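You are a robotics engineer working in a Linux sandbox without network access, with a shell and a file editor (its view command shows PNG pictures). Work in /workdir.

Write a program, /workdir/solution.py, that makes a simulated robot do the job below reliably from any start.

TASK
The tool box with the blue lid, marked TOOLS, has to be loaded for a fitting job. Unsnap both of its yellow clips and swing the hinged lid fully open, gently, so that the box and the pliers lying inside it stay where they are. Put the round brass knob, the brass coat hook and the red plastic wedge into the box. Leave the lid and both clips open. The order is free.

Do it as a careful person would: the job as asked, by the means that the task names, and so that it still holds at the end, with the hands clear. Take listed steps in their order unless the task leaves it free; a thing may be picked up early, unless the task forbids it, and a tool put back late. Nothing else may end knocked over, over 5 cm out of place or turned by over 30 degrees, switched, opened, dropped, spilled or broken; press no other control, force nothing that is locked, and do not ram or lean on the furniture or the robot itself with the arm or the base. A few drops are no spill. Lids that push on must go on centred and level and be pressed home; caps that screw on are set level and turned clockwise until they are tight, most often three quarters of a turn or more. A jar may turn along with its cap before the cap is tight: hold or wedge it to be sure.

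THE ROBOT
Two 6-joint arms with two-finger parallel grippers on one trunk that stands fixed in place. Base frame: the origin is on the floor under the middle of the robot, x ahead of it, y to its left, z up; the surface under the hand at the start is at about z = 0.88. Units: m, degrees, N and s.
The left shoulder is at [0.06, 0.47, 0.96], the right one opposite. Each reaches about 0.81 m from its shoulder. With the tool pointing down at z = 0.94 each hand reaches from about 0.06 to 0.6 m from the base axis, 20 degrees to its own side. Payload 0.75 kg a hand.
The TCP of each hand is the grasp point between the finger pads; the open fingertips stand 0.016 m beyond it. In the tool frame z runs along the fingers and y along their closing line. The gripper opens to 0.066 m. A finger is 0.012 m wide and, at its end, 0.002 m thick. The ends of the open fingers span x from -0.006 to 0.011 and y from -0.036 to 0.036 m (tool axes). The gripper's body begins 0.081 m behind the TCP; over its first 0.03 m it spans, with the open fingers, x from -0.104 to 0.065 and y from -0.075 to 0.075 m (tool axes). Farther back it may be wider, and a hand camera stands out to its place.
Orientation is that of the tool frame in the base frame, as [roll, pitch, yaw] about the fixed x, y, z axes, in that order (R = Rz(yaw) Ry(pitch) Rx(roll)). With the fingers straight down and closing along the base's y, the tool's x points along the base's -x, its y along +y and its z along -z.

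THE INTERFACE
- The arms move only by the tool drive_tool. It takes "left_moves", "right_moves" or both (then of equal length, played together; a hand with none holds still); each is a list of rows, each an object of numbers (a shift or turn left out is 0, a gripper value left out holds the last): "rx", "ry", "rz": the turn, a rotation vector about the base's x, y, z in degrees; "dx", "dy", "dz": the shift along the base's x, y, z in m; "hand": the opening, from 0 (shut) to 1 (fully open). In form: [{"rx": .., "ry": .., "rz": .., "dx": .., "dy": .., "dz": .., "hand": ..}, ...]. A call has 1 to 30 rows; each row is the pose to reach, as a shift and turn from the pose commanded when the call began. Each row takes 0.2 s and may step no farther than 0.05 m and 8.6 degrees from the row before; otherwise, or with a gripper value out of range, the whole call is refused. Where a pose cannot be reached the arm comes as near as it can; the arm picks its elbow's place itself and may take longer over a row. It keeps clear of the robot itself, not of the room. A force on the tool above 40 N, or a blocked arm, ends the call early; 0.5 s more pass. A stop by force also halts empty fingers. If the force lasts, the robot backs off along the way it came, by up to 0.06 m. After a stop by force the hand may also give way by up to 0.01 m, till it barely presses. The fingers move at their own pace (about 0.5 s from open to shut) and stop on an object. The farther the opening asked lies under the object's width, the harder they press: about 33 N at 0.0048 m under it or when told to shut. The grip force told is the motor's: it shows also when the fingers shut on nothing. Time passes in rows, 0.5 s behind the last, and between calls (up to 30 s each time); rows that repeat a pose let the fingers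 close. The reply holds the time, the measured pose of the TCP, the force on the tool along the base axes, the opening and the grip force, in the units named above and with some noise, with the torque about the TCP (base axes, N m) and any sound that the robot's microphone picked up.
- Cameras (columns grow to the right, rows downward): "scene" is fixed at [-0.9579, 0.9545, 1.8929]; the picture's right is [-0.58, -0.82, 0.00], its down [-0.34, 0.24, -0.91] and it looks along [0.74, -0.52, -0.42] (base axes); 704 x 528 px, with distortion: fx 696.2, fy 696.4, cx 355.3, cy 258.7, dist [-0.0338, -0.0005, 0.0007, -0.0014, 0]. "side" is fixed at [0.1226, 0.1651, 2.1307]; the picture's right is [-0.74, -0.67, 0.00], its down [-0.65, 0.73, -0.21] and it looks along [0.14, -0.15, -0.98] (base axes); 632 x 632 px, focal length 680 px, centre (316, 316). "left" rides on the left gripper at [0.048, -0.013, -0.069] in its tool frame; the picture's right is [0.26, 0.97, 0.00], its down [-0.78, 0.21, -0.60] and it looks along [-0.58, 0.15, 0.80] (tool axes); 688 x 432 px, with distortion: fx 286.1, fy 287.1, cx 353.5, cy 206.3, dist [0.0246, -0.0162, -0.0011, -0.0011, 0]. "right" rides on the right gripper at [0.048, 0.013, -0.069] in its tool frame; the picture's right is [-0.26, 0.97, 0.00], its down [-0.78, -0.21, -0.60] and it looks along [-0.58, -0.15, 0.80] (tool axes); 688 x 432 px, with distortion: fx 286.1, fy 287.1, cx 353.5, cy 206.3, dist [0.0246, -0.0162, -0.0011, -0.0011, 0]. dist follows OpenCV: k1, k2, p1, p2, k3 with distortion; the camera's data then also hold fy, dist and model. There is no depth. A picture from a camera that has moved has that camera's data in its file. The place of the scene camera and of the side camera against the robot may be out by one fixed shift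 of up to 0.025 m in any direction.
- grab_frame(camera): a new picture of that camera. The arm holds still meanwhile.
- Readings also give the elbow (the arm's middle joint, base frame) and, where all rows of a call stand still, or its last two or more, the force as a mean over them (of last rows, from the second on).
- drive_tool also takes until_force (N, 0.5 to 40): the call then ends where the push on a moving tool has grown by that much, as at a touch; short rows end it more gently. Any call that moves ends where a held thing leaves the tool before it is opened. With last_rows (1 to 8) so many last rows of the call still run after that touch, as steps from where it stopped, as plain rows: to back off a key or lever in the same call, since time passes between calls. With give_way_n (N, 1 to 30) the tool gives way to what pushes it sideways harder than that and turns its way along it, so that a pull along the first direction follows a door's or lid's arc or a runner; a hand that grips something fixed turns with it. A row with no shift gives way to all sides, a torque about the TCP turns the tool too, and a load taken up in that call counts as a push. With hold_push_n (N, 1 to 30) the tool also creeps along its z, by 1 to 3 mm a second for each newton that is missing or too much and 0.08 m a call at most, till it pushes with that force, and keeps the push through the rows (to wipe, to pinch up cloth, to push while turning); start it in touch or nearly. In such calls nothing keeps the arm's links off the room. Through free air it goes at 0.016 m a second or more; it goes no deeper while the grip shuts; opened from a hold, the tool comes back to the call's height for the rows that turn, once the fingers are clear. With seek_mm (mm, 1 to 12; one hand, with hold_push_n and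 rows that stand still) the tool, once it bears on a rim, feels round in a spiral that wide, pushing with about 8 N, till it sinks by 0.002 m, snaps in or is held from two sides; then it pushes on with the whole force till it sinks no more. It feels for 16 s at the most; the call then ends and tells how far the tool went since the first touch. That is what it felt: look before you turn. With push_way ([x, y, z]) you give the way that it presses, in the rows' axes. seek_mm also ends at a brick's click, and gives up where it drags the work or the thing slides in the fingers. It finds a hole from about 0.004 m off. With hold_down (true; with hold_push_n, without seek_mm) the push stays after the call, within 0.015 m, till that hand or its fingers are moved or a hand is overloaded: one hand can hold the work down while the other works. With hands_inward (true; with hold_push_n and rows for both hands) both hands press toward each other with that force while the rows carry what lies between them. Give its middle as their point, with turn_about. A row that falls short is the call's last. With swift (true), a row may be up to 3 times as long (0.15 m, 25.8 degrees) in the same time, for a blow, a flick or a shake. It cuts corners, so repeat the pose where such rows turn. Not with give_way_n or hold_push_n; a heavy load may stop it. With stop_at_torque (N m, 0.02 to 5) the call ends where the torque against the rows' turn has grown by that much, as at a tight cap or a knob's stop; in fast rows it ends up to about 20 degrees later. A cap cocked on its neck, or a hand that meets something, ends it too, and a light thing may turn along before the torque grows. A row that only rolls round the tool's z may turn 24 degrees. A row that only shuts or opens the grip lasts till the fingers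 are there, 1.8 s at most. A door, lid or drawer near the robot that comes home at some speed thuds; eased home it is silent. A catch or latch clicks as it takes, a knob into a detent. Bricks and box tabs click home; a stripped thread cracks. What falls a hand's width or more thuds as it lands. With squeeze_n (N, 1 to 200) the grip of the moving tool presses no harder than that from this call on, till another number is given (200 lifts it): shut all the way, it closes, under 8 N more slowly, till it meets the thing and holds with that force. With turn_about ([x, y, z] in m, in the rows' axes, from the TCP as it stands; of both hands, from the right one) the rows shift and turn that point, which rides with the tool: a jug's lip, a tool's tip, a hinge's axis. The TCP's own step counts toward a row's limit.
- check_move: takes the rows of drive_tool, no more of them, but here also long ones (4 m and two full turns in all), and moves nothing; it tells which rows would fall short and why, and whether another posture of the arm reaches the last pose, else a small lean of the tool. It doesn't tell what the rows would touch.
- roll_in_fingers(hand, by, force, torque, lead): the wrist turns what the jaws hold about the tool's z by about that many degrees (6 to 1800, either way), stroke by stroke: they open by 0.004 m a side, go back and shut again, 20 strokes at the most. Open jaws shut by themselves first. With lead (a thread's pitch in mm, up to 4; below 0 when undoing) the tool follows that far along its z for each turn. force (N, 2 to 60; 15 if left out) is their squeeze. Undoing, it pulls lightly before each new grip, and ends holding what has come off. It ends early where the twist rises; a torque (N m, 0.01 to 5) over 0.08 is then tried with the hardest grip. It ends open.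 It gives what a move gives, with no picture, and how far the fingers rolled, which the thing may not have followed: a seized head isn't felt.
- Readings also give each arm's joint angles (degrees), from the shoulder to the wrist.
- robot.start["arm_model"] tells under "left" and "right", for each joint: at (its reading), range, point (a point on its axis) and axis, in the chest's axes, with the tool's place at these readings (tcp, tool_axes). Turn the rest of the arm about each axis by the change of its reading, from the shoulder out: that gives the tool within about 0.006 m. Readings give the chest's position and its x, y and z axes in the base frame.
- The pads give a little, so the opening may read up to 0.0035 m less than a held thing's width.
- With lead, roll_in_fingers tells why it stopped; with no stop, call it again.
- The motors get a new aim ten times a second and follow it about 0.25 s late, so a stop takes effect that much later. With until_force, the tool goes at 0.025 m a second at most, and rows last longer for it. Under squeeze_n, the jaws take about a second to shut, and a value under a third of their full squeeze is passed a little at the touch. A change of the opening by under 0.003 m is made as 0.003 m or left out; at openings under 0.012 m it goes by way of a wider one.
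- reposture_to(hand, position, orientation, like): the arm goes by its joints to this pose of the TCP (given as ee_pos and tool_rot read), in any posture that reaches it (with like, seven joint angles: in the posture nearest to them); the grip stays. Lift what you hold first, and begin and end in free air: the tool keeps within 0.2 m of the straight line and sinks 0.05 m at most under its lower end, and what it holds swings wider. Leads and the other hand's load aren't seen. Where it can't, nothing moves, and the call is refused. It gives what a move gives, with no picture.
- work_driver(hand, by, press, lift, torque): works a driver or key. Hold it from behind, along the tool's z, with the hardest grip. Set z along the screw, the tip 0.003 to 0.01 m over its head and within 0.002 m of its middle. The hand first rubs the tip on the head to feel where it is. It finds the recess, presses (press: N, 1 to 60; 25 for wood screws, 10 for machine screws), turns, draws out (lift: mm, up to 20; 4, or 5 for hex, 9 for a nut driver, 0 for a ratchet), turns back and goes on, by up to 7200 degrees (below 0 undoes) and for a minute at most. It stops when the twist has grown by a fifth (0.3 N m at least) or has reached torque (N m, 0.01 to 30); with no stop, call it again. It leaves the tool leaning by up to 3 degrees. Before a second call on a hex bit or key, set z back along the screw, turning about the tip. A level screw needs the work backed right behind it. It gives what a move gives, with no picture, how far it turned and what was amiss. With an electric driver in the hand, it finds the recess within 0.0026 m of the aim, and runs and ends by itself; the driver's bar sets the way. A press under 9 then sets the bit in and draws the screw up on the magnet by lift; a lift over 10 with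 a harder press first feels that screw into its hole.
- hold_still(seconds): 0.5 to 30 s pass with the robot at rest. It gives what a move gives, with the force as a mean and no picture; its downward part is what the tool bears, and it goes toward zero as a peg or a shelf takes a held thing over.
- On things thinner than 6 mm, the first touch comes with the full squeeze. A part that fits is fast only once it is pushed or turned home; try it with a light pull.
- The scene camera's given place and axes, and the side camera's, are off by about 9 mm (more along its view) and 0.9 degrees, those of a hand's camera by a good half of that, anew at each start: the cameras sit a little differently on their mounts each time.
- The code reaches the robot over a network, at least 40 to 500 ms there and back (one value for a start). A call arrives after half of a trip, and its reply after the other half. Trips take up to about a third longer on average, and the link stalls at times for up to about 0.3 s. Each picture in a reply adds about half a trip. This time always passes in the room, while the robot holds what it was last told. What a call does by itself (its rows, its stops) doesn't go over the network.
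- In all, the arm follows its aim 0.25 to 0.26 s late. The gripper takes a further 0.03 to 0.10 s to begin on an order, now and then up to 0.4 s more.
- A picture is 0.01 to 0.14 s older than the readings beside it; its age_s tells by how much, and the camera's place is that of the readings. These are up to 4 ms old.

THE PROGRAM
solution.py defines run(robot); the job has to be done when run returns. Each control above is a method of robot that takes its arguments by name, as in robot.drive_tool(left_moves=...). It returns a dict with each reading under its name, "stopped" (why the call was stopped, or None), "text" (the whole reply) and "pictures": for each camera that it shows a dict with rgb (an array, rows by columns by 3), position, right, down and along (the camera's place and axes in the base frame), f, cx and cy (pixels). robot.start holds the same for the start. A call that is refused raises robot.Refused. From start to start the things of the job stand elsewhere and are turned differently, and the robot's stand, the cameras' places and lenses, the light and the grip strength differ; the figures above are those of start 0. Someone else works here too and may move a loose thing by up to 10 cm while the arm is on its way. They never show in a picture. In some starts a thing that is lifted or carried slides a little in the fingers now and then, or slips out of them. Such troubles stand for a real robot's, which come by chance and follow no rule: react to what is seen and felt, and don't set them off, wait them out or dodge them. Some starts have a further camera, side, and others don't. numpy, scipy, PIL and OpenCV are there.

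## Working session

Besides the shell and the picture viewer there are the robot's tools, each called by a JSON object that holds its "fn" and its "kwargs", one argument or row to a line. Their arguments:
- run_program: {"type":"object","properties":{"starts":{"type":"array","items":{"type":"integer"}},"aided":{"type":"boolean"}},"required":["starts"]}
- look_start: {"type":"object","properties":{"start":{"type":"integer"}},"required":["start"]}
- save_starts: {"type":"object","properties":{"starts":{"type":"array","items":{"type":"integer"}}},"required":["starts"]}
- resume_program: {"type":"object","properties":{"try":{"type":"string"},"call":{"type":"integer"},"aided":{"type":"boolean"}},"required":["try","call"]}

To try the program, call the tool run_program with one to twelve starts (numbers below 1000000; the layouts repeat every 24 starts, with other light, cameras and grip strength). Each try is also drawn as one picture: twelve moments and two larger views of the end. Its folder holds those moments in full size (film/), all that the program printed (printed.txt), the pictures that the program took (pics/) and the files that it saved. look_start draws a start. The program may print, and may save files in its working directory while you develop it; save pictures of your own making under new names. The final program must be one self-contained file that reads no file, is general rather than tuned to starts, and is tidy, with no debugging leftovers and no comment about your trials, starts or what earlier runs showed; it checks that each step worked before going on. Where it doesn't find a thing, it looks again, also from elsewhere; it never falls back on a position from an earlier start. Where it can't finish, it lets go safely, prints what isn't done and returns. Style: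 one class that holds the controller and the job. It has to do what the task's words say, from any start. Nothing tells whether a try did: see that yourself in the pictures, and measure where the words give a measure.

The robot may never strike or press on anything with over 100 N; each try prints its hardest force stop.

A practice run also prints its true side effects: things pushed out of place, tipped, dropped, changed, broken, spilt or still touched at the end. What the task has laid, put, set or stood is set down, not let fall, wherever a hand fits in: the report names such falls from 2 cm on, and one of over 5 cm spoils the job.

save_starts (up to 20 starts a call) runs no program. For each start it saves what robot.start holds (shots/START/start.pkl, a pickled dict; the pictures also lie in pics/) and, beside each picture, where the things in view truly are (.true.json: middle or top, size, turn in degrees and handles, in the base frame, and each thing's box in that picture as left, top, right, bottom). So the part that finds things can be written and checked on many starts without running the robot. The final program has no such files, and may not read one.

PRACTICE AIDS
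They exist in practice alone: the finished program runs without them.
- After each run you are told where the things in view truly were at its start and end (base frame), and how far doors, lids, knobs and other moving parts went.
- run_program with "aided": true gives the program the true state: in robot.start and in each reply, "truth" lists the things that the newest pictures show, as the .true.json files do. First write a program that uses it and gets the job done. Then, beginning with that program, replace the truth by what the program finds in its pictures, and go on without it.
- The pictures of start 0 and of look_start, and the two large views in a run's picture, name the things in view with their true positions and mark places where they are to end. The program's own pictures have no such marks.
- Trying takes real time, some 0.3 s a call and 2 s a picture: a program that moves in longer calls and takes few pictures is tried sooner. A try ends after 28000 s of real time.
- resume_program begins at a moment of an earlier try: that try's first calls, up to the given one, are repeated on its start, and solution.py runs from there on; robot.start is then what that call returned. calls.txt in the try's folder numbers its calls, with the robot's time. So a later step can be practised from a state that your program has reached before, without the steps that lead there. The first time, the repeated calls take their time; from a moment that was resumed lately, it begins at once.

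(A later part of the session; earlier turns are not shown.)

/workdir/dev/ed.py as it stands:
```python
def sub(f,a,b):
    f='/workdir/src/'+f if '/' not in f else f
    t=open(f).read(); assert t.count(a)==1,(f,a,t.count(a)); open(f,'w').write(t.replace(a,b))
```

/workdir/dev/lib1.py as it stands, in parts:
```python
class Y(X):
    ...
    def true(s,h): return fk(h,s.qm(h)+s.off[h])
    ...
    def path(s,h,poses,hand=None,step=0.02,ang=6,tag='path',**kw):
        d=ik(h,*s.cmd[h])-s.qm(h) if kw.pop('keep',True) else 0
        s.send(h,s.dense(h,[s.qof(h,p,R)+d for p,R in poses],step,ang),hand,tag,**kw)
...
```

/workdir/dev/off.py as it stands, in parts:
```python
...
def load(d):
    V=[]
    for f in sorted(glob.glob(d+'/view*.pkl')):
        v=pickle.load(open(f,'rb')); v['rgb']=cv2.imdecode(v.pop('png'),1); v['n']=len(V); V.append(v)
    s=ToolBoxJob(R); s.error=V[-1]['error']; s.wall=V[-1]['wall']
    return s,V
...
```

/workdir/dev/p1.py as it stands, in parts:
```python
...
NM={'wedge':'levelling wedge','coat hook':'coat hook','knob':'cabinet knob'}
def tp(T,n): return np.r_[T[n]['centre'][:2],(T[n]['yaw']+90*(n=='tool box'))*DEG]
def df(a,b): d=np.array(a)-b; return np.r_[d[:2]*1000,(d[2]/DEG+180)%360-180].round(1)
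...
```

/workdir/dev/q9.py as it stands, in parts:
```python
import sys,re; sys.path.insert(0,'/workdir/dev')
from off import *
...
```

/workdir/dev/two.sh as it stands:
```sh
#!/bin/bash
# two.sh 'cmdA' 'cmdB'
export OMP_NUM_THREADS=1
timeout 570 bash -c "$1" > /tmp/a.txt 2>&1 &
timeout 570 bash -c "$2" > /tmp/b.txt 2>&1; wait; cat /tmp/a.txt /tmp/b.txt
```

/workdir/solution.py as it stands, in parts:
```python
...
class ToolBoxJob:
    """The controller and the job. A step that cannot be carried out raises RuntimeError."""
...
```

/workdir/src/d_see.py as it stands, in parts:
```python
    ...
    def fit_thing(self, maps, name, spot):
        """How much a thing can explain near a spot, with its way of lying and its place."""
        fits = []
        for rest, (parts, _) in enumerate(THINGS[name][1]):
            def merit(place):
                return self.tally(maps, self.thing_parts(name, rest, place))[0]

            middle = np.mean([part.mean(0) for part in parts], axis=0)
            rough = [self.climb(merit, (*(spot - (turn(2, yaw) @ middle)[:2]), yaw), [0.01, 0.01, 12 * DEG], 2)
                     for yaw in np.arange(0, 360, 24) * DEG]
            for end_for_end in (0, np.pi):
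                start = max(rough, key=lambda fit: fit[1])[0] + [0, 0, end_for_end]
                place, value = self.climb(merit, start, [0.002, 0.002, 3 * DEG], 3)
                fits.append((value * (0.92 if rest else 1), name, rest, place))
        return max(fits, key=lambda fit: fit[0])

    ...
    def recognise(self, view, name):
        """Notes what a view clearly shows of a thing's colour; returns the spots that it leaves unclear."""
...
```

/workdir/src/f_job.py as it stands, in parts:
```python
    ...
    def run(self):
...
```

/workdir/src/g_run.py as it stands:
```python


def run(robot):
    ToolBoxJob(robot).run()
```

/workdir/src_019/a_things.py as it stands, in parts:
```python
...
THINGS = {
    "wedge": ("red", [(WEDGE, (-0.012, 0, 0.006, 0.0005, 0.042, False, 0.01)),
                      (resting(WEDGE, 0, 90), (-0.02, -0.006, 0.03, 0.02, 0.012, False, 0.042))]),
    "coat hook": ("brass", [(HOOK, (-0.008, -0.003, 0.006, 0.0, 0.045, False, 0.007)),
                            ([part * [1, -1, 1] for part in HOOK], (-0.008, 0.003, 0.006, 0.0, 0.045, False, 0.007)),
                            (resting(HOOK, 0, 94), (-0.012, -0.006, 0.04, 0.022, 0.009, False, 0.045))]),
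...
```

```bash
cd /workdir; cp -r src src_020; python3 - <<'E'
import sys; sys.path.insert(0,'/workdir/dev')
from ed import sub
sub('d_see.py','''            for end_for_end in (0, np.pi):
                start = max(rough, key=lambda fit: fit[1])[0] + [0, 0, end_for_end]
                place''','''            starts = [start for start, _ in sorted(rough, key=lambda fit: -fit[1])[:4]]
            for start in (*starts, starts[0] + [0, 0, np.pi]):
                place''')
E
cat > dev/r6.py <<'E'
from p1 import *
NM['pliers']='pliers'
for d in sorted(glob.glob('runs/01[5789]_*')+glob.glob('runs/020_*'))[int(sys.argv[1])::2]:
    try: s,V=load(d)
    except Exception as e: continue
    out=[]; t=time.time()
    for i,v in enumerate(V[:-1]):
        w=V[i+1]
        for n in THINGS:
          if v['tag']=='locate' and n not in v['found'] and n in w['found']:
            s.box=v['box']; s.lid=v['lid']; s.clips=v['clips']; s.cups=v['cups']; s.found=dict(v['found']); s.white=v['white']
            s.recognise(v,n)
            if n not in s.found: out.append((n,'NONE')); continue
            e=df(s.found[n][1],w['found'][n][1])
            if n=='knob' and s.found[n][0]==0: e[2]=0
            if s.found[n][0]!=w['found'][n][0] or abs(e).max()>3: out.append((n,w['found'][n][0],s.found[n][0],e.tolist(), df(s.found[n][1],tp(v['truth'],NM[n])).tolist() if NM[n] in v['truth'] else None))
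    print(d[5:],out,round(time.time()-t),flush=True)
E
dev/two.sh 'python3 dev/r6.py 0' 'python3 dev/r6.py 1'
```

```text
015_start10 [] 3
015_start2 [] 4
017_start0 [] 4
017_start16 [] 3
017_start19 [] 8
017_start7 [] 4
018_start24 [] 3
018_start30 [] 3
018_start38 [('wedge', 0, 0, [-1.0, 0.5, 179.2], [-4.5, -3.5, -0.2]), ('wedge', 0, 0, [-0.5, 0.0, 178.5], [-4.5, -3.5, -1.0])] 4
018_start40 [] 3
019_start42 [('coat hook', 0, 0, [-23.5, -13.8, 53.5], [-1.0, 0.8, 0.5]), ('wedge', 0, 0, [29.4, -20.3, -22.7], [-4.0, -3.0, 0.0]), ('knob', 0, 0, [-15.1, 72.4, 0.0], [-4.5, -2.5, 56.8])] 5
019_start46 [('wedge', 0, 0, [51.3, -2.4, 28.7], [-4.0, 1.0, 1.8]), ('knob', 0, 0, [-19.0, 89.0, 0.0], [-4.0, -0.5, -159.3]), ('coat hook', 0, 0, [-20.3, -7.2, -5.6], [-2.0, 2.4, -0.8])] 6
020_start1000 [] 3
020_start2003 [] 3
020_start4242 [] 3
020_start77 [] 3
015_start13 [] 4
015_start5 [] 3
017_start12 [] 4
017_start17 [] 4
017_start3 [('wedge', 0, 0, [-1.5, 0.0, 179.2], [-2.0, -1.0, 0.2])] 3
017_start9 [('wedge', 0, 0, [2.5, -2.5, -178.5], [-1.5, 4.0, 0.2])] 3
018_start26 [] 3
018_start35 [] 3
018_start39 [] 3
018_start43 [] 4
019_start45 [('wedge', 0, 0, [71.9, 31.2, 6.2], [3.0, -1.5, 1.0]), ('knob', 0, 0, [76.2, -24.9, 0.0], [0.0, -3.0, -68.2]), ('coat hook', 0, 0, [-12.0, 21.5, 11.4], [6.9, -6.2, -0.7]), ('coat hook', 1, 1, [0.3, 4.0, -3.8], [4.5, -1.3, -0.8]), ('coat hook', 1, 1, [-1.4, 4.4, -2.3], [2.4, 0.0, -0.2])] 6
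019_start47 [('wedge', 0, 0, [60.7, -19.3, -11.2], [1.5, 5.5, 0.0]), ('knob', 0, 0, [30.2, 7.4, 0.0], [0.0, 4.5, -92.7]), ('coat hook', 0, 0, [-34.8, 52.0, -19.5], [-11.5, 2.8, 0.8]), ('coat hook', 1, 1, [-3.6, 1.5, -3.0], [-11.5, 1.7, -0.5]), ('coat hook', 1, 1, [-3.5, 0.8, -1.5], [-11.9, 1.6, -0.5]), ('coat hook', 1, 1, [-3.3, 1.3, -3.0], [-12.0, 1.9, -1.2]), ('coat hook', 1, 1, [-4.0, 1.4, -3.0], [-11.6, 1.5, -0.5]), ('coat hook', 1, 1, [-4.0, 1.2, -1.5], [-12.0, 1.4, -0.5]), ('coat hook', 1, 1, [-4.0, 1.3, -2.2], [-11.4, 1.6, -0.5]), ('coat hook', 1, 1, [-3.9, 1.6, -1.5], [-12.0, 1.7, -0.5]), ('coat hook', 1, 1, [-1.9, 2.1, -4.5], [-11.5, 2.2, -2.0]), ('coat hook', 1, 1, [-4.0, 1.3, -1.5], [-11.4, 1.6, -0.5]), ('coat hook', 1, 1, [-3.7, 0.8, -1.5], [-11.6, 1.5, -0.5]), ('coat hook', 1, 1, [-4.2, 1.8, -1.5], [-11.1, 1.5, -0.5]), ('coat hook', 1, 1, [-4.2, 1.8, -2.2], [-11.6, 2.0, -0.5]), ('coat hook', 1, 1, [-3.3, 1.3, -1.5], [-12.0, 1.4, -0.5]), ('coat hook', 1, 1, [-4.0, 0.8, -1.5], [-11.9, 1.6, -0.5]), ('coat hook', 1, 1, [-3.4, 1.1, -1.5], [-11.5, 1.7, -0.5])] 15
020_start123456 [] 3
020_start31337 [] 3
020_start500015 [('pliers', 0, 0, [4.0, -76.4, 173.2], None)] 3
020_start999998 [] 3
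```

```bash
cd /workdir; ls runs/015_start10 | head -50 | tr '\n' ' '; echo; for d in runs/015_start10 runs/011_start34 runs/020_start*; do echo $d; grep -h "open_lid\|END" $d/log.txt | cut -c1-220; cat $d/printed.txt | cut -c1-200; done; python3 - <<'E'
import json,glob
for s in range(24):
    f=sorted(glob.glob(f'/workdir/shots/{s}/pics/*.true.json'))
    T={}
    for x in f:
        d=json.load(open(x))
        for t in (d if isinstance(d,list) else d.get('things',d)):
            T[t['name']]=t
    b=T['tool box']; dr=[t for n,t in T.items() if 'drawer' in n]
    print(s,b['centre'],b['yaw'],len(dr),dr[0].get('centre') if dr else None)
print(T['tool box'],T.get('tool box lid'))
E
```

```text
calls.txt film film.png log.txt matches.pk pics printed.txt solution.py view000.pkl view001.pkl view002.pkl view003.pkl view004.pkl view005.pkl view006.pkl view007.pkl view008.pkl view009.pkl view010.pkl view011.pkl view012.pkl view013.pkl view014.pkl view015.pkl view016.pkl view017.pkl view018.pkl view019.pkl view020.pkl view021.pkl view022.pkl view023.pkl view024.pkl view025.pkl view026.pkl view027.pkl view028.pkl view029.pkl view030.pkl view031.pkl view032.pkl view033.pkl view034.pkl view035.pkl view036.pkl view037.pkl view038.pkl view039.pkl view040.pkl view041.pkl 
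runs/015_start10
 135.5       mv r open_lid [ 0.336  -0.201   1.0208] err [-1.1 -0.1  1.8] F [0.0, 2.6, 5.5] w 0.066 q [74, 5, 136, -104, 79, 52] 
 136.6       mv r open_lid [ 0.3356 -0.2004  1.02  ] err [-1.5  0.6  1. ] F [0.6, 1.1, 5.9] w 0.03 q [74, 5, 136, -104, 79, 52] 
 137.5       mv r open_lid [ 0.3356 -0.2004  1.0197] err [-1.5  0.5  0.7] F [1.0, 1.0, 4.8] w 0.03 q [74, 5, 136, -104, 79, 52] 
 138.3       mv r open_lid [ 0.3365 -0.2003  1.0175] err [-0.6  0.6 -1.5] F [-2.9, -11.1, 4.1] w 0.03 q [74, 6, 136, -104, 79, 53] 
 139.4       mv r open_lid [ 0.3388 -0.2016  1.0186] err [ 1.6 -0.7 -0.4] F [-2.4, -11.0, 1.6] w 0.03 q [73, 6, 136, -104, 79, 53] 
 140.2       mv r open_lid [ 0.3372 -0.2006  1.0182] err [ 0.   0.3 -0.8] F [1.2, 1.3, -1.7] w 0.03 q [74, 6, 136, -103, 79, 52] 
 141.9       mv r open_lid [ 0.3822 -0.2013  1.0214] err [ 0.1 -1.2  2.4] F [-6.6, -10.5, 2.5] w 0.03 q [65, 7, 132, -110, 74, 53] 
 142.8       mv r open_lid [ 0.3828 -0.1993  1.0189] err [ 0.7  0.8 -0.1] F [-3.5, -12.1, 3.4] w 0.03 q [65, 8, 132, -110, 74, 53] 
 149.6       mv r open_lid [ 0.5614 -0.1961  1.2412] err [-0.3  0.8 -2.3] F [-15.7, -10.8, -8.2] w 0.0302 q [42, 8, 82, -90, 40, 0] 
 152.5       mv r open_lid [ 0.5948 -0.195   1.2452] err [0. 0. 0.] F [-0.4, 4.3, 4.9] w 0.0305 q [39, 14, 74, -85, 37, -5] ['stops so far: 1, the hardest at 40 N', 'stopped in row 10 (right hand): the force on the tool 
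 152.5 open_lid [] RAISED RuntimeError('a move was stopped (stopped in row 10 (right hand): the force on the tool passed its limit at 40 N (the readings are from after the stop); the commanded pose is now the measured on
 159.7       mv r open_lid [ 0.3329 -0.2046  1.0317] err [-4.2 -3.7 12.7] F [-1.7, 2.7, 5.6] w 0.066 q [74, 3, 136, -103, 80, 51] ['stops so far: 1, the hardest at 40 N']
 160.7       mv r open_lid [ 0.3337 -0.2043  1.0298] err [-3.4 -3.4 10.8] F [-0.7, 3.5, 4.7] w 0.03 q [74, 3, 136, -103, 80, 51] ['stops so far: 1, the hardest at 40 N']
 161.6       mv r open_lid [ 0.3337 -0.2044  1.0295] err [-3.4 -3.5 10.5] F [-1.4, 3.3, 5.2] w 0.03 q [74, 3, 136, -103, 80, 51] ['stops so far: 1, the hardest at 40 N']
 162.5       mv r open_lid [ 0.3368 -0.2013  1.0204] err [-0.3 -0.4  1.4] F [-5.4, -11.4, 2.9] w 0.03 q [74, 5, 136, -104, 80, 52] ['stops so far: 1, the hardest at 40 N']
 163.9       mv r open_lid [ 0.3817 -0.2018  1.0181] err [-0.4 -1.7 -0.9] F [-6.2, -10.5, 2.6] w 0.03 q [65, 8, 133, -110, 74, 53] ['stops so far: 1, the hardest at 40 N']
 164.8       mv r open_lid [ 0.3831 -0.1998  1.0192] err [1.  0.3 0.2] F [-5.5, -9.0, 0.0] w 0.03 q [65, 8, 132, -110, 74, 53] ['stops so far: 1, the hardest at 40 N']
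 171.7       mv r open_lid [ 0.5587 -0.2022  1.2535] err [-2.9 -5.3 10. ] F [-13.7, -10.3, -7.0] w 0.03 q [41, 8, 82, -91, 40, 1] ['stops so far: 1, the hardest at 40 N']
 174.4       mv r open_lid [ 0.5944 -0.2001  1.2567] err [-5.8 -3.9 10.2] F [-32.5, -18.3, -13.5] w 0.0308 q [38, 13, 73, -87, 37, -4] ['stops so far: 1, the hardest at 40 N']
 176.5       mv r open_lid [ 0.5346 -0.1958  1.2554] err [-0.5  1.6  3.9] F [14.7, 12.1, 6.0] w 0.03 q [44, 5, 85, -90, 43, 0] ['stops so far: 1, the hardest at 40 N']
 177.6       mv r open_lid [ 0.534  -0.1963  1.2561] err [-1.1  1.   4.6] F [14.0, 13.0, 5.8] w 0.066 q [44, 5, 85, -91, 43, 1] ['stops so far: 1, the hardest at 40 N']
 179.7 open_lid []  box [ 0.511 -0.198  0.018] [5, 1, 1] ang [90, 89, 86] [90.0, 90.0, 90.1] wedg 0 [ 0.598 -0.605] [6, 4, -1] coat 0 [0.353 0.111] [2, 0, 0] knob 0 [ 0.445 -0.531] [4, 3, 107]
 360.6 END box [ 0.511 -0.198  0.018] [5, 1, 1] ang [90, 89, 86] [90.0, 90.0, 90.1] plie 0 [ 0.507 -0.194] [9, 6, 0] coat 0 [ 0.535 -0.331] [5, 4, 0] wedg 0 [ 0.52  -0.062] [2, 4, 0] knob 0 [ 0.559 -0.247] [4, 4, 106]
Trouble with the lid: a move was stopped (stopped in row 10 (right hand): the force on the tool passed its limit at 40 N (the readings are from after the stop); the commanded pose is now the measured 
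The box is open and loaded.
runs/011_start34
cal (np.int64(1358), np.int64(3797)) wall 0.6242027552432778
[0.12 0.14 0.13 0.01 0.01 0.23 0.08 0.12 0.07 0.11 0.1  0.97 0.12 0.11 0.11 0.01 0.01 0.23 0.07 0.1  0.06 0.09 0.09 0.97]
left [ 1.24 -0.33  0.37 -3.4  -0.95  0.44] [-2.5  5.9 10.7] [ 0.17 -0.16  0.02]
right [-0.52 -0.15 -0.42  1.54  0.19  2.34] [-1.1  0.8  4.3] [ 0.3  -0.18  0.11]
coat hook l t 44.0 p [0.3386 0.1145 0.9696] F [-8.5, 12.2, -2.8] w 0.0659 True
coat hook l t 47.2 p [0.2963 0.124  0.9434] F [3.9, -15.6, -1.6] w 0.0659 True
coat hook l t 52.1 p [0.335  0.1778 0.9631] F [1.7, -0.2, 7.3] w 0.0659 True
cabinet knob r t 54.5 p [ 0.4271 -0.5316  0.9757] F [3.4, 0.3, 7.0] w 0.0659 True
cabinet knob r t 56.8 p [ 0.3811 -0.528   0.9478] F [12.7, -3.1, -0.2] w 0.0659 True
cabinet knob r t 59.8 p [ 0.4256 -0.5949  0.9731] F [-13.6, 9.6, -3.4] w 0.0659 True
levelling wedge r t 62.4 p [ 0.5397 -0.6217  0.9502] F [1.7, -1.8, 5.8] w 0.0659 True
levelling wedge r t 64.0 p [ 0.529  -0.6056  0.9334] F [14.6, -8.6, -2.9] w 0.0659 True
levelling wedge r t 66.6 p [ 0.5432 -0.6497  0.9675] F [-16.7, 10.3, -3.2] w 0.0659 True
[(np.float64(13.198151563122744), np.float64(0.010871771078651227), 1), (-99, np.float64(0.021780000000000077), -1)] [[-84.  51.  59.  92.  84.  70.]
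 [-84.  51.  59.  92.  84. -30.]]
clip l t 78.3 p [ 0.3567 -0.0785  1.0003] F [-5.4, 26.6, 0.9] w 0.035
clip l t 80.1 p [ 0.3668 -0.08    0.9997] F [-6.5, 27.2, 3.0] w 0.035 [ 0.367 -0.08   1.   ]
clip l t 81.1 p [ 0.3676 -0.0813  1.0003] F [-1.9, 4.6, 3.4] w 0.0059
clip l t 83.1 p [ 0.3677 -0.0819  0.9998] F [0.4, -11.3, 4.8] w 0.0059 [0.04, 0.4, 0.43]
clip l t 85.5 p [ 0.3677 -0.0826  1.0009] F [1.3, -13.1, 3.8] w 0.0072 [0.46, 0.12, 0.51]
clip l t 89.7 p [ 0.3063 -0.0821  0.9883] F [2.4, -8.3, -5.6] w 0.0659 [[0.505, -0.199], -90.0, 90.0, 0.0, -0.0]
[(np.float64(0.9156535410215173), np.float64(0.010871771078651116), 1), (-99, np.float64(0.021779999999999966), -1)] [[  68.   -7.  159. -110.   80.  -26.]
 [  68.   -7.  159. -110.   80.   74.]]
clip r t 111.8 p [ 0.3554 -0.3184  0.9996] F [-8.3, -7.8, 3.1] w 0.035
clip r t 112.8 p [ 0.3676 -0.3187  0.9996] F [-9.1, -8.1, 3.8] w 0.035 [ 0.367 -0.319  1.   ]
clip r t 113.8 p [ 0.3684 -0.3181  0.9995] F [-10.1, -4.9, 1.8] w 0.0059
clip r t 115.7 p [ 0.3689 -0.3157  0.9996] F [-6.9, -1.5, 2.7] w 0.0059 [-0.12, 0.13, -0.26]
clip r t 118.1 p [ 0.3691 -0.3142  1.003 ] F [-1.3, 2.3, 7.0] w 0.0078 [-0.5, 0.43, -0.05]
clip r t 122.8 p [ 0.3072 -0.3176  1.0007] F [5.3, 8.4, -7.5] w 0.0655 [[0.505, -0.199], -90.0, 90.0, 90.0, -0.0]
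[(-99, -0.019, 0, 1), (23, -0.019, 0, -1), (-99, -0.019, 10, 1), (8, -0.02, 10, -1), (-99, -0.02, 20, 1), (-6, -0.021, 20, -1), (-99, -0.021, 30, 1), (-99, -0.022, 30, -1), (-99, -0.022, 40, 1), (-99,
yaw 0.0 -1
lid r t 136.7 p [ 0.3775 -0.1989  1.0183] F [-4.2, -10.7, 2.9] w 0.0306 (np.float64(-0.0685663557814494), np.float64(0.21562270645240872))
lid r t 138.2 p [ 0.3773 -0.1992  1.0444] F [-1.0, 2.1, -13.7] w 0.0298 5 2.9 0.2167 
lid r t 139.4 p [ 0.3818 -0.1988  1.0724] F [-6.0, -1.2, -11.6] w 0.03 12 10.4 0.2166 
lid r t 140.6 p [ 0.3913 -0.1978  1.1004] F [-4.1, -1.7, -10.6] w 0.0302 20 18.3 0.2156 
lid r t 142.0 p [ 0.4094 -0.1974  1.1327] F [-3.8, 1.9, -12.0] w 0.03 30 28.1 0.2132 
lid r t 143.5 p [ 0.4319 -0.1976  1.1647] F [-7.2, -5.2, -9.6] w 0.03 40 38.7 0.2137 [[0.506, -0.199], -90.0, 90.0, 90.0, 38.8]
lid r t 145.1 p [ 0.4588 -0.198   1.1915] F [-10.8, -11.5, -7.1] w 0.0302 50 48.9 0.2144 
lid r t 146.6 p [ 0.4904 -0.198   1.2129] F [-12.3, -10.8, -6.6] w 0.0302 60 59.1 0.2148 
lid r t 148.0 p [ 0.5244 -0.1986  1.2311] F [-14.3, -10.9, -7.8] w 0.0302 70 69.3 0.218 [[0.506, -0.199], -90.0, 90.0, 90.0, 69.6]
lid r t 149.3 p [ 0.558  -0.1989  1.2417] F [-14.9, -9.7, -7.9] w 0.0308 80 79.6 0.2203 
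lid r t 150.2 p [ 0.5587 -0.1988  1.242 ] F [-6.2, -4.9, -3.9] w 0.0308 79.80052903024985 79.8 0.2205 
lid r t 151.2 p [ 0.5779 -0.1989  1.2446] F [-15.8, -10.1, -7.2] w 0.0306 85.80052903024985 85.6 0.2211 
lid r t 152.2 p [ 0.5914 -0.1988  1.2454] F [-16.5, -11.6, -7.4] w 0.0306 89.80052903024985 89.5 0.2213 [[0.506, -0.199], -90.0, 90.0, 90.0, 89.3]
lid r t 155.2 p [ 0.5332 -0.1955  1.2441] F [11.5, 10.7, 2.8] w 0.0655 [[0.506, -0.199], -90.0, 90.0, 90.0, 89.4]
[[0.506, -0.199], -90.0, 90.0, 90.0, 89.4] [('pliers', [0.498, -0.2, 0.893], [0.173, 0.04, 0.016], -90.0)]
runs/020_start1000
 120.4       mv r open_lid [ 0.238  -0.1372  1.0221] err [-1.5 -1.1  3.1] F [0.0, 1.9, 5.8] w 0.066 q [94, 12, 124, -88, 91, 47] 
 121.4       mv r open_lid [ 0.2376 -0.1361  1.0206] err [-1.8  0.1  1.6] F [-0.4, -0.2, 3.6] w 0.03 q [94, 12, 124, -88, 91, 47] 
 122.3       mv r open_lid [ 0.2375 -0.1361  1.0204] err [-1.9  0.1  1.4] F [0.4, -1.4, 3.3] w 0.03 q [94, 12, 124, -88, 91, 47] 
 123.1       mv r open_lid [ 0.2399 -0.1366  1.0186] err [ 0.5 -0.4 -0.4] F [1.0, -12.6, 2.5] w 0.03 q [93, 13, 124, -88, 92, 47] 
 124.6       mv r open_lid [ 0.285  -0.1365  1.02  ] err [ 0.6 -1.1  1. ] F [-3.0, -11.3, 2.6] w 0.03 q [86, 13, 124, -94, 87, 47] 
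 125.4       mv r open_lid [ 0.285  -0.1354  1.0194] err [0.6 0.  0.4] F [-1.3, -11.8, 3.1] w 0.03 q [86, 13, 123, -94, 87, 47] 
 133.0       mv r open_lid [ 0.5034 -0.1308  1.2445] err [-2.6  1.1 -2. ] F [-12.4, -12.5, -7.8] w 0.03 q [54, 10, 79, -89, 52, -1] 
 135.5       mv r open_lid [ 0.5373 -0.1304  1.2425] err [-2.   1.  -0.7] F [-18.1, -14.4, -8.6] w 0.0301 q [50, 15, 74, -88, 49, -3] 
 137.3       mv r open_lid [ 0.479  -0.126   1.2402] err [ 1.7  5.3 -7.3] F [12.2, 16.5, 5.1] w 0.03 q [57, 8, 83, -90, 55, -1] 
 138.4       mv r open_lid [ 0.4785 -0.1263  1.2404] err [ 1.1  5.1 -7.2] F [11.1, 17.4, 5.2] w 0.066 q [57, 8, 83, -89, 55, -1] 
 140.7 open_lid []  box [ 0.413 -0.133  0.016]  ang [89, 90, 100] [] wedg 0 [ 0.545 -0.564]  coat 0 [0.453 0.243]  knob 0 [ 0.273 -0.392] 
 340.1 END box [ 0.413 -0.133  0.016]  ang [89, 90, 100] [] plie 0 [ 0.415 -0.134]  coat 0 [ 0.457 -0.017]  wedg 0 [ 0.387 -0.   ]  knob 0 [ 0.423 -0.261] 
The box is open and loaded.
runs/020_start123456
 113.1       mv r open_lid [ 0.3023 -0.4687  1.1582] err [1.4 1.4 2. ] F [11.0, 1.1, 9.1] w 0.066 q [0, -19, 91, 0, 109, 0] 
 118.8       mv l open_lid [0.2268 0.1151 1.0223] err [-3.1  0.8  3.3] F [-1.2, -2.0, 5.4] w 0.066 q [-95, 17, 117, 85, 95, -44] 
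 119.8       mv l open_lid [0.2271 0.1155 1.0196] err [-2.8  1.3  0.6] F [-1.5, -3.7, 4.2] w 0.0299 q [-95, 17, 117, 85, 94, -44] 
 120.6       mv l open_lid [0.2272 0.1156 1.0194] err [-2.7  1.4  0.4] F [-1.2, -2.9, 4.8] w 0.0299 q [-95, 17, 117, 85, 94, -44] 
 121.4       mv l open_lid [0.231  0.1139 1.0208] err [ 1.1 -0.4  1.8] F [-0.8, 13.1, 2.4] w 0.0299 q [-95, 17, 117, 86, 94, -44] 
 122.2       mv l open_lid [0.2301 0.1127 1.0185] err [ 0.2 -1.5 -0.5] F [1.7, 6.4, 3.2] w 0.0299 q [-95, 18, 117, 86, 94, -45] 
 123.0       mv l open_lid [0.2298 0.1142 1.0165] err [-0.1 -0.1 -2.5] F [-0.2, -11.3, -3.5] w 0.0299 q [-95, 18, 117, 86, 94, -45] 
 124.3       mv l open_lid [0.2745 0.1171 1.0145] err [-0.3  1.6 -4.5] F [-1.3, -9.0, -7.0] w 0.0299 q [-88, 18, 118, 90, 89, -45] 
 125.1       mv l open_lid [0.2752 0.1142 1.0185] err [ 0.4 -1.3 -0.5] F [-0.2, 0.0, -8.8] w 0.0299 q [-88, 17, 117, 91, 89, -44] 
 132.3       mv l open_lid [0.4947 0.1208 1.2455] err [-1.6 -1.2 -1. ] F [-12.3, 13.5, -7.2] w 0.0299 q [-56, 12, 76, 88, 57, 2] 
 134.7       mv l open_lid [0.529  0.1224 1.2415] err [-0.8 -0.6 -1.8] F [-13.8, 14.0, -5.9] w 0.0299 q [-52, 16, 71, 87, 53, 4] 
 136.4       mv l open_lid [0.4714 0.1158 1.2391] err [ 2.4 -4.8 -7.3] F [10.2, -15.4, 3.3] w 0.0299 q [-59, 11, 80, 90, 60, 1] 
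 137.4       mv l open_lid [0.4705 0.1159 1.2381] err [ 1.5 -4.7 -8.4] F [12.1, -15.9, 4.8] w 0.066 q [-59, 11, 80, 90, 60, 1] 
 139.7 open_lid []  box [0.403 0.119 0.029]  ang [88, 91, 98] [] wedg 0 [ 0.349 -0.32 ]  knob 0 [ 0.386 -0.161]  coat 0 [0.372 0.418] 
 288.5 END box [0.403 0.119 0.029]  ang [88, 91, 98] [] plie 0 [0.405 0.116]  wedg 0 [0.456 0.02 ]  knob 0 [0.462 0.095]  coat 0 [0.393 0.248] 
The box is open and loaded.
runs/020_start2003
 132.9       mv r open_lid [ 0.233  -0.1043  1.0206] err [-3.3 -0.9  1.6] F [0.3, 2.5, 4.4] w 0.0661 q [94, 17, 116, -87, 92, 43] 
 134.1       mv r open_lid [ 0.2334 -0.1038  1.0198] err [-2.9 -0.4  0.8] F [-1.3, 3.7, 5.7] w 0.0299 q [94, 17, 116, -88, 92, 44] 
 135.0       mv r open_lid [ 0.2333 -0.1039  1.0196] err [-3.  -0.5  0.6] F [-0.3, 1.6, 4.7] w 0.0299 q [94, 17, 116, -88, 92, 44] 
 136.0       mv r open_lid [ 0.2373 -0.1035  1.0188] err [ 1.  -0.1 -0.2] F [1.6, -14.4, 2.8] w 0.0299 q [93, 18, 116, -87, 92, 44] 
 137.5       mv r open_lid [ 0.2833 -0.1034  1.0194] err [ 2.  -0.2  0.4] F [-2.2, -12.5, 2.9] w 0.0299 q [86, 18, 115, -92, 88, 44] 
 138.5       mv r open_lid [ 0.2817 -0.1009  1.0174] err [ 0.4  2.3 -1.6] F [0.3, 11.9, -4.2] w 0.0299 q [87, 18, 116, -93, 87, 44] 
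 139.4       mv r open_lid [ 0.2809 -0.1037  1.0145] err [-0.4 -0.5 -4.5] F [0.9, 15.5, -6.6] w 0.0299 q [87, 18, 116, -92, 87, 44] 
 140.4       mv r open_lid [ 0.2812 -0.1027  1.0189] err [-0.1  0.5 -0.1] F [0.5, -1.0, -8.9] w 0.0299 q [87, 18, 115, -92, 87, 44] 
 147.9       mv r open_lid [ 0.5016 -0.1013  1.2456] err [-1.2  1.2 -0.8] F [-12.7, -17.2, -8.7] w 0.0302 q [57, 16, 71, -87, 56, -4] 
 150.4       mv r open_lid [ 0.5339 -0.1015  1.2427] err [-2.4  0.9 -0.5] F [-17.6, -17.4, -8.8] w 0.0302 q [53, 20, 66, -86, 53, -6] 
 152.4       mv r open_lid [ 0.4759 -0.0962  1.2386] err [ 2.1  5.5 -9.1] F [11.3, 18.2, 5.7] w 0.0299 q [60, 13, 76, -89, 58, -3] 
 153.6       mv r open_lid [ 0.4755 -0.0966  1.2389] err [ 1.6  5.1 -8.8] F [10.2, 16.0, 2.8] w 0.0661 q [60, 13, 76, -89, 58, -3] 
 156.1 open_lid []  box [ 0.41  -0.103  0.003]  ang [89, 90, 100] [] wedg 0 [ 0.332 -0.507]  coat 0 [0.325 0.242]  knob 0 [ 0.277 -0.379] 
 315.9 END box [ 0.41  -0.103  0.003]  ang [89, 90, 100] [] plie 0 [ 0.412 -0.101]  coat 0 [0.444 0.029]  wedg 0 [ 0.456 -0.233]  knob 0 [0.398 0.033] 
The box is open and loaded.
runs/020_start31337
 155.7       mv r open_lid [ 0.2394 -0.0475  1.0193] err [-0.8 -0.3  0.3] F [1.7, -0.1, 4.6] w 0.066 q [93, 25, 103, -89, 91, 37] 
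 157.1       mv r open_lid [ 0.2388 -0.0474  1.0184] err [-1.4 -0.1 -0.6] F [-0.8, 3.1, 3.4] w 0.03 q [93, 25, 103, -89, 91, 38] 
 158.4       mv r open_lid [ 0.2388 -0.0474  1.0181] err [-1.4 -0.2 -0.9] F [0.3, 1.8, 2.9] w 0.03 q [93, 25, 103, -89, 91, 38] 
 159.7       mv r open_lid [ 0.24   -0.0474  1.0208] err [-0.2 -0.2  1.8] F [-0.1, -14.0, 2.7] w 0.03 q [93, 26, 102, -88, 92, 38] 
 161.0       mv r open_lid [ 0.2406 -0.0472  1.019 ] err [ 0.4 -0.  -0. ] F [-0.8, -5.0, 4.7] w 0.03 q [93, 26, 102, -89, 92, 38] 
 162.9       mv r open_lid [ 0.2866 -0.0472  1.0189] err [ 1.4 -0.3 -0.1] F [-2.0, -12.2, 3.6] w 0.03 q [86, 26, 102, -92, 87, 38] 
 171.1       mv r open_lid [ 0.5042 -0.0446  1.2454] err [-2.5  0.7 -1.1] F [-13.1, -18.8, -8.4] w 0.03 q [60, 27, 53, -84, 59, -11] 
 173.9       mv r open_lid [ 0.5371 -0.0431  1.2438] err [-3.1  2.   0.6] F [-18.4, -21.9, -9.8] w 0.03 q [57, 33, 44, -81, 57, -15] 
 176.3       mv r open_lid [ 0.4798 -0.0369  1.2366] err [  2.7   6.6 -12.3] F [12.5, 22.5, 6.4] w 0.03 q [63, 26, 58, -85, 62, -9] 
 177.9       mv r open_lid [ 0.4786 -0.0369  1.236 ] err [  1.5   6.6 -12.9] F [10.3, 16.4, 3.2] w 0.066 q [63, 26, 58, -85, 62, -9] 
 180.6 open_lid []  box [ 0.414 -0.046  0.007]  ang [90, 90, 99] [] wedg 0 [ 0.52  -0.475]  coat 0 [0.3   0.362]  knob 0 [ 0.269 -0.274] 
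 377.7 END box [ 0.414 -0.046  0.007]  ang [90, 90, 99] [] plie 0 [ 0.416 -0.046]  coat 0 [0.427 0.086]  wedg 0 [ 0.376 -0.176]  knob 0 [ 0.438 -0.176] 
The box is open and loaded.
runs/020_start4242
 127.5       mv r open_lid [ 0.2319 -0.0889  1.02  ] err [-1.9 -0.1  1. ] F [-0.6, 3.5, 5.4] w 0.0659 q [94, 20, 112, -87, 93, 42] 
 128.6       mv r open_lid [ 0.2319 -0.0884  1.0198] err [-1.9  0.4  0.8] F [-0.9, 3.6, 4.9] w 0.0299 q [94, 20, 112, -87, 93, 42] 
 129.5       mv r open_lid [ 0.2319 -0.0885  1.0195] err [-1.9  0.3  0.5] F [-1.1, 2.3, 4.0] w 0.0299 q [94, 20, 112, -87, 93, 42] 
 130.4       mv r open_lid [ 0.2349 -0.0888  1.018 ] err [ 1.1  0.  -1. ] F [1.4, -14.8, 2.6] w 0.0299 q [94, 21, 112, -87, 93, 42] 
 131.9       mv r open_lid [ 0.2802 -0.0898  1.0183] err [ 1.3 -0.7 -0.7] F [-0.8, 4.2, 0.1] w 0.0299 q [87, 21, 112, -92, 89, 42] 
 132.8       mv r open_lid [ 0.28   -0.0887  1.0166] err [ 1.2  0.4 -2.4] F [0.9, 13.6, -5.1] w 0.0299 q [87, 21, 112, -92, 88, 42] 
 133.7       mv r open_lid [ 0.2782 -0.0879  1.018 ] err [-0.6  1.2 -1. ] F [1.0, 14.4, -5.4] w 0.0299 q [87, 20, 112, -92, 88, 42] 
 134.6       mv r open_lid [ 0.2781 -0.0899  1.0182] err [-0.7 -0.8 -0.8] F [0.9, 6.5, -6.7] w 0.0299 q [87, 20, 112, -91, 88, 42] 
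 142.1       mv r open_lid [ 0.4987 -0.0896  1.2443] err [-1.6  1.  -2.2] F [-13.4, -15.7, -9.4] w 0.0299 q [58, 18, 68, -87, 58, -5] 
 144.7       mv r open_lid [ 0.5328 -0.0906  1.2408] err [-0.9  0.2 -2.4] F [-13.8, -17.7, -9.2] w 0.03 q [54, 22, 63, -85, 54, -7] 
 146.6       mv r open_lid [ 0.4743 -0.0853  1.2393] err [ 1.4  4.9 -6.5] F [11.9, 19.7, 7.0] w 0.0299 q [61, 16, 73, -88, 60, -3] 
 147.7       mv r open_lid [ 0.4736 -0.0853  1.2399] err [ 0.8  4.9 -5.9] F [10.4, 17.6, 5.0] w 0.0659 q [61, 16, 72, -88, 60, -3] 
 150.2 open_lid []  box [ 0.407 -0.09  -0.007]  ang [89, 88, 104] [] wedg 0 [ 0.322 -0.491]  coat 0 [0.319 0.308]  knob 0 [ 0.321 -0.374] 
 310.6 END box [ 0.407 -0.09  -0.007]  ang [89, 88, 104] [] plie 0 [ 0.41  -0.089]  coat 0 [0.459 0.03 ]  wedg 0 [0.383 0.041]  knob 0 [ 0.415 -0.217] 
The box is open and loaded.
runs/020_start500015
 126.0       mv r open_lid [ 0.3022 -0.4672  1.1574] err [1.3 2.7 1.2] F [12.6, -0.4, 8.4] w 0.0659 q [1, -19, 91, 0, 109, 0] 
 131.9       mv l open_lid [0.232  0.0852 1.0203] err [-0.5 -0.4  1.3] F [-0.7, -1.9, 5.3] w 0.0655 q [-94, 21, 110, 86, 94, -41] 
 133.0       mv l open_lid [0.2323 0.0853 1.0184] err [-0.2 -0.4 -0.6] F [-0.8, -0.2, 5.0] w 0.0296 q [-94, 21, 110, 86, 93, -41] 
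 133.9       mv l open_lid [0.2323 0.0854 1.0182] err [-0.2 -0.3 -0.8] F [-0.2, -0.4, 5.5] w 0.0296 q [-94, 21, 110, 86, 93, -41] 
 135.4       mv l open_lid [0.2768 0.0866 1.0169] err [-0.6  0.  -2.1] F [-1.4, -7.5, -2.6] w 0.0296 q [-87, 21, 111, 91, 89, -41] 
 136.2       mv l open_lid [0.2782 0.0855 1.0186] err [ 0.8 -1.1 -0.4] F [0.0, 5.2, -4.0] w 0.0296 q [-87, 21, 111, 91, 89, -42] 
 143.6       mv l open_lid [0.4977 0.0894 1.2457] err [-1.2 -1.9 -0.7] F [-11.3, 14.7, -6.3] w 0.0296 q [-58, 18, 68, 87, 59, 5] 
 146.1       mv l open_lid [0.5312 0.0914 1.2425] err [-1.1 -0.6 -0.7] F [-12.9, 16.1, -7.6] w 0.0296 q [-55, 22, 62, 85, 55, 7] 
 148.0       mv l open_lid [0.4741 0.0844 1.2383] err [ 2.8 -5.7 -9.2] F [11.3, -18.4, 5.2] w 0.0296 q [-61, 17, 72, 88, 62, 4] 
 149.1       mv l open_lid [0.4737 0.0851 1.2387] err [ 2.4 -5.  -8.8] F [10.5, -17.1, 4.3] w 0.0655 q [-61, 16, 72, 88, 62, 4] 
 151.4 open_lid []  box [0.406 0.089 0.021]  ang [89, 90, 101] [] wedg 0 [ 0.457 -0.364]  knob 0 [ 0.326 -0.218]  coat 0 [0.302 0.416] 
 308.1 END box [0.406 0.089 0.021]  ang [89, 90, 101] [] plie 0 [0.403 0.162]  wedg 0 [0.42  0.018]  knob 0 [0.377 0.047]  coat 0 [ 0.375 -0.056] 
The box is open and loaded.
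runs/020_start77
 123.0       mv r open_lid [ 0.2364 -0.133   1.0215] err [-2.2 -0.4  2.5] F [-0.8, 2.5, 5.3] w 0.066 q [94, 13, 123, -87, 91, 43] 
 124.1       mv r open_lid [ 0.2365 -0.1323  1.02  ] err [-2.1  0.3  1. ] F [0.9, 0.2, 5.6] w 0.0299 q [94, 13, 123, -88, 91, 43] 
 124.9       mv r open_lid [ 0.2365 -0.1323  1.0199] err [-2.1  0.3  0.9] F [0.3, -0.8, 5.3] w 0.0299 q [94, 13, 123, -88, 91, 43] 
 125.8       mv r open_lid [ 0.2392 -0.1322  1.0189] err [ 0.6  0.4 -0.1] F [-0.3, -11.5, 3.4] w 0.0299 q [93, 14, 123, -88, 92, 45] 
 127.2       mv r open_lid [ 0.2859 -0.1337  1.0203] err [ 2.3 -1.4  1.3] F [-1.7, -5.9, 2.0] w 0.0299 q [86, 14, 123, -94, 87, 45] 
 128.0       mv r open_lid [ 0.2849 -0.1326  1.0186] err [ 1.3 -0.3 -0.4] F [-0.5, -5.6, 3.5] w 0.0299 q [86, 14, 122, -93, 87, 46] 
 135.5       mv r open_lid [ 0.5037 -0.1314  1.246 ] err [-1.5 -0.6 -0.4] F [-12.2, -12.0, -5.4] w 0.0299 q [54, 11, 78, -88, 53, -5] 
 138.0       mv r open_lid [ 0.5369 -0.1294  1.2438] err [-1.7  1.2  0.6] F [-14.3, -10.2, -4.0] w 0.0301 q [51, 15, 72, -86, 50, -7] 
 139.9       mv r open_lid [ 0.4804 -0.1235  1.2412] err [ 3.5  6.2 -7.7] F [11.6, 15.1, 4.4] w 0.0299 q [57, 9, 81, -89, 55, -5] 
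 141.8       mv r open_lid [ 0.4803 -0.1236  1.241 ] err [ 3.4  6.1 -7.9] F [-0.2, 1.2, -0.2] w 0.066 q [57, 9, 81, -89, 55, -4] 
 144.1 open_lid []  box [ 0.412 -0.131  0.007]  ang [89, 89, 99] [] wedg 0 [ 0.549 -0.482]  coat 0 [0.274 0.209]  knob 0 [ 0.287 -0.415] 
 367.4 END box [ 0.412 -0.131  0.007]  ang [89, 89, 99] [] plie 0 [ 0.415 -0.131]  coat 0 [0.41  0.013]  wedg 0 [ 0.378 -0.257]  knob 0 [ 0.437 -0.251] 
The box is open and loaded.
runs/020_start999998
 113.4       mv r open_lid [ 0.2311 -0.0618  1.0213] err [-1.  -0.2  2.3] F [-0.2, 4.1, 4.4] w 0.066 q [94, 24, 105, -87, 93, 39] 
 114.5       mv r open_lid [ 0.2308 -0.061   1.0206] err [-1.3  0.6  1.6] F [-0.9, 4.2, 3.9] w 0.03 q [94, 24, 105, -88, 93, 39] 
 115.3       mv r open_lid [ 0.2308 -0.0611  1.0204] err [-1.3  0.5  1.4] F [-1.3, 2.2, 3.3] w 0.03 q [94, 24, 105, -88, 93, 39] 
 116.3       mv r open_lid [ 0.2322 -0.0601  1.0186] err [ 0.1  1.5 -0.4] F [1.3, -14.6, 1.2] w 0.03 q [94, 24, 104, -87, 93, 39] 
 117.3       mv r open_lid [ 0.2322 -0.0613  1.0186] err [ 0.1  0.3 -0.4] F [0.1, 3.1, 5.2] w 0.03 q [94, 25, 104, -87, 94, 39] 
 118.7       mv r open_lid [ 0.2779 -0.064   1.0176] err [ 0.8 -1.9 -1.4] F [-2.1, 4.9, -0.5] w 0.03 q [87, 25, 105, -91, 89, 40] 
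 119.5       mv r open_lid [ 0.2783 -0.0623  1.0166] err [ 1.2 -0.2 -2.4] F [-1.1, -3.8, -7.9] w 0.03 q [87, 25, 105, -91, 88, 39] 
 120.3       mv r open_lid [ 0.2764 -0.0612  1.0174] err [-0.7  0.9 -1.6] F [1.6, -0.1, -8.7] w 0.03 q [88, 24, 105, -91, 88, 40] 
 121.2       mv r open_lid [ 0.2765 -0.0614  1.02  ] err [-0.6  0.7  1. ] F [-0.8, 1.3, -8.5] w 0.03 q [88, 24, 105, -91, 88, 39] 
 128.4       mv r open_lid [ 0.497  -0.0623  1.2437] err [-1.6  1.9 -2.7] F [-13.0, -18.1, -9.4] w 0.03 q [60, 23, 60, -85, 60, -8] 
 130.8       mv r open_lid [ 0.5287 -0.0623  1.242 ] err [-3.3  2.2 -1.2] F [-13.5, -14.3, -5.1] w 0.0302 q [57, 28, 54, -83, 57, -11] 
 132.9       mv r open_lid [ 0.4708 -0.0555  1.2386] err [ 2.   6.3 -8.4] F [12.2, 21.1, 8.0] w 0.03 q [63, 21, 64, -87, 63, -6] 
 133.9       mv r open_lid [ 0.47   -0.0555  1.2384] err [ 1.2  6.3 -8.6] F [11.0, 21.7, 7.5] w 0.066 q [63, 21, 64, -87, 63, -7] 
 136.2 open_lid []  box [ 0.406 -0.063 -0.01 ]  ang [90, 90, 104] [] wedg 0 [ 0.421 -0.395]  coat 0 [0.414 0.362]  knob 0 [ 0.321 -0.35 ] 
 286.6 END box [ 0.406 -0.063 -0.01 ]  ang [90, 90, 104] [] plie 0 [ 0.407 -0.063]  coat 0 [0.449 0.07 ]  wedg 0 [ 0.368 -0.199]  knob 0 [0.38 0.06] 
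The box is open and loaded.
0 [0.41, 0.11, 0.96] -90.0 7 [0.667, 0.432, 1.202]
1 [0.41, -0.059, 0.96] -90.0 6 [0.667, 0.474, 1.202]
2 [0.41, -0.123, 0.96] -90.0 5 [0.667, 0.428, 1.202]
3 [0.371, 0.05, 0.96] -90.0 7 [0.667, 0.432, 1.202]
4 [0.41, 0.073, 0.96] -90.0 5 [0.667, 0.478, 1.202]
5 [0.41, -0.127, 0.96] -90.0 5 [0.667, 0.428, 1.202]
6 [0.41, -0.057, 0.96] -90.0 6 [0.667, 0.478, 1.202]
7 [0.41, 0.094, 0.96] -90.0 6 [0.667, 0.432, 1.202]
8 [0.351, -0.05, 0.96] -90.0 6 [0.667, 0.428, 1.202]
9 [0.372, 0.05, 0.96] -90.0 4 [0.667, 0.432, 1.202]
10 [0.505, -0.2, 0.96] -90.0 6 [0.717, -0.486, 1.1]
11 [0.41, -0.099, 0.96] -90.0 6 [0.667, 0.428, 1.202]
12 [0.41, -0.124, 0.96] -90.0 6 [0.667, 0.428, 1.202]
13 [0.41, 0.087, 0.96] -90.0 6 [0.667, 0.432, 1.202]
14 [0.41, -0.061, 0.96] -90.0 6 [0.667, 0.478, 1.202]
15 [0.41, 0.089, 0.96] -90.0 6 [0.667, 0.432, 1.202]
16 [0.41, -0.138, 0.96] -90.0 7 [0.667, 0.428, 1.202]
17 [0.41, -0.044, 0.96] -90.0 6 [0.667, 0.478, 1.202]
18 [0.41, -0.088, 0.96] -90.0 7 [0.667, 0.428, 1.202]
19 [0.46, -0.123, 0.96] -90.0 6 [0.717, 0.428, 1.202]
20 [0.41, -0.082, 0.96] -90.0 7 [0.667, 0.424, 1.202]
21 [0.41, 0.097, 0.96] -90.0 7 [0.667, 0.432, 1.202]
22 [0.41, 0.072, 0.96] -90.0 3 [0.667, 0.478, 1.202]
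23 [0.41, 0.083, 0.96] -90.0 6 [0.667, 0.432, 1.202]
{'name': 'tool box', 'centre': [0.41, 0.083, 0.96], 'size': [0.49, 0.2, 0.16], 'yaw': -90.0, 'tilt': 0, 'foot_top_z': [0.88, 1.04], 'handles': [[0.41, 0.318, 0.992], [0.41, -0.152, 0.992]], 'box': [107, 233, 373, 436]} {'name': 'tool box lid', 'centre': [0.408, 0.083, 1.048], 'handles': [[0.295, 0.083, 1.052]], 'moves': 'turns', 'axis': [0.0, 1.0, 0.0], 'pivot': [0.514, 0.083, 1.04], 'now': -0.0, 'shut_open': [0.0, 100.0], 'box': [103, 211, 372, 438]}grep: runs/011_start34/log.txt: No such file or directory
```

```bash
cd /workdir; python3 - <<'E'
import re
for f in ['c_cal.py']:
    s=open('src/'+f).read()
    if not s.startswith('\n'): open('src/'+f,'w').write('\n'+s)
s=open('src/f_job.py').read().rstrip('\n')+'\n'; open('src/f_job.py','w').write(s)
open('src/g_run.py','w').write('\n\ndef run(robot):\n    ToolBoxJob(robot).run()\n')
E
cat src/*.py > /tmp/final.py; python3 -m pyflakes /tmp/final.py 2>&1 | head; python3 -m pycodestyle --max-line-length=120 /tmp/final.py 2>&1 | head; grep -n -B3 -A1 "^    # -----\|^class\|^def run\|^# Shapes" /tmp/final.py | cut -c1-90 | head -80; cat src/*.py dev/rec2.py > solution.py; python3 -c "import solution"
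```

```text
python3.13: No module named pyflakes
python3.13: No module named pycodestyle
132-    return [part - Z * np.vstack(parts)[:, 2].min() for part in parts]
133-
134-
135:# Shapes are lists of convex parts.
136-LID = [block([-0.204, -0.197, 0.003], [-0.007, 0.197, 0.015]), block([-0.228, -0.039, 
--
161-COLOURS = {"blue": [(-1, 1, 0.35, 0.15)], "red": [(1, 0.5, 0.45, 0.2)],
162-           "yellow": [(-1.4, -1, 0.45, 0.2), (1, 0, 0.0, 0.05)], "brass": [(-1.4, -1, 
163-
164:class ToolBoxJob:
165-    """The controller and the job. A step that cannot be carried out raises RuntimeErr
--
186-        self.found = {}
187-        self.held = None
188-
189:    # ---------------------------------------------------------------- kinematics
190-
--
230-    def width(self, hand):
231-        return self.state[hand + "_width"]
232-
233:    # ---------------------------------------------------------------- room to move
234-
--
320-                    return list(nodes[chain[1:]])
321-        raise RuntimeError(f"the {hand} arm has no free way")
322-
323:    # ---------------------------------------------------------------- moving
324-
--
408-        self.trim[hand] = np.zeros(6)
409-        self.drive({hand: path[:np.minimum(gaps, 0.025).argmax() + 1]}, step=0.015)
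410-
411:    # ---------------------------------------------------------------- cameras
412-
--
505-                return self.view(hand)
506-        return None
507-
508:    # ---------------------------------------------------------------- seeing
509-
--
751-                return
752-        raise RuntimeError(f"the {name} was not found")
753-
754:    # ---------------------------------------------------------------- planning
755-
--
866-                plans.append(dict(move, price=move["price"] + self.landing(name, holds
867-        return min(plans, key=lambda plan: plan["price"], default={"price": 9 * BARRED
868-
869:    # ---------------------------------------------------------------- the box
870-
--
954-        if self.lid < top - 10 * DEG:
955-            raise RuntimeError("the lid is not fully open")
956-
957:    # ---------------------------------------------------------------- the things
958-
--
1066-                self.let_go()
1067-        raise RuntimeError(f"the {name} could not be set down in it")
1068-
1069:    # ---------------------------------------------------------------- the job
1070-
--
1117-        print(f"Not done: {', '.join(undone)}." if undone else "The box is open and l
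1118-
1119-
1120:def run(robot):
1121-    ToolBoxJob(robot).run()
```

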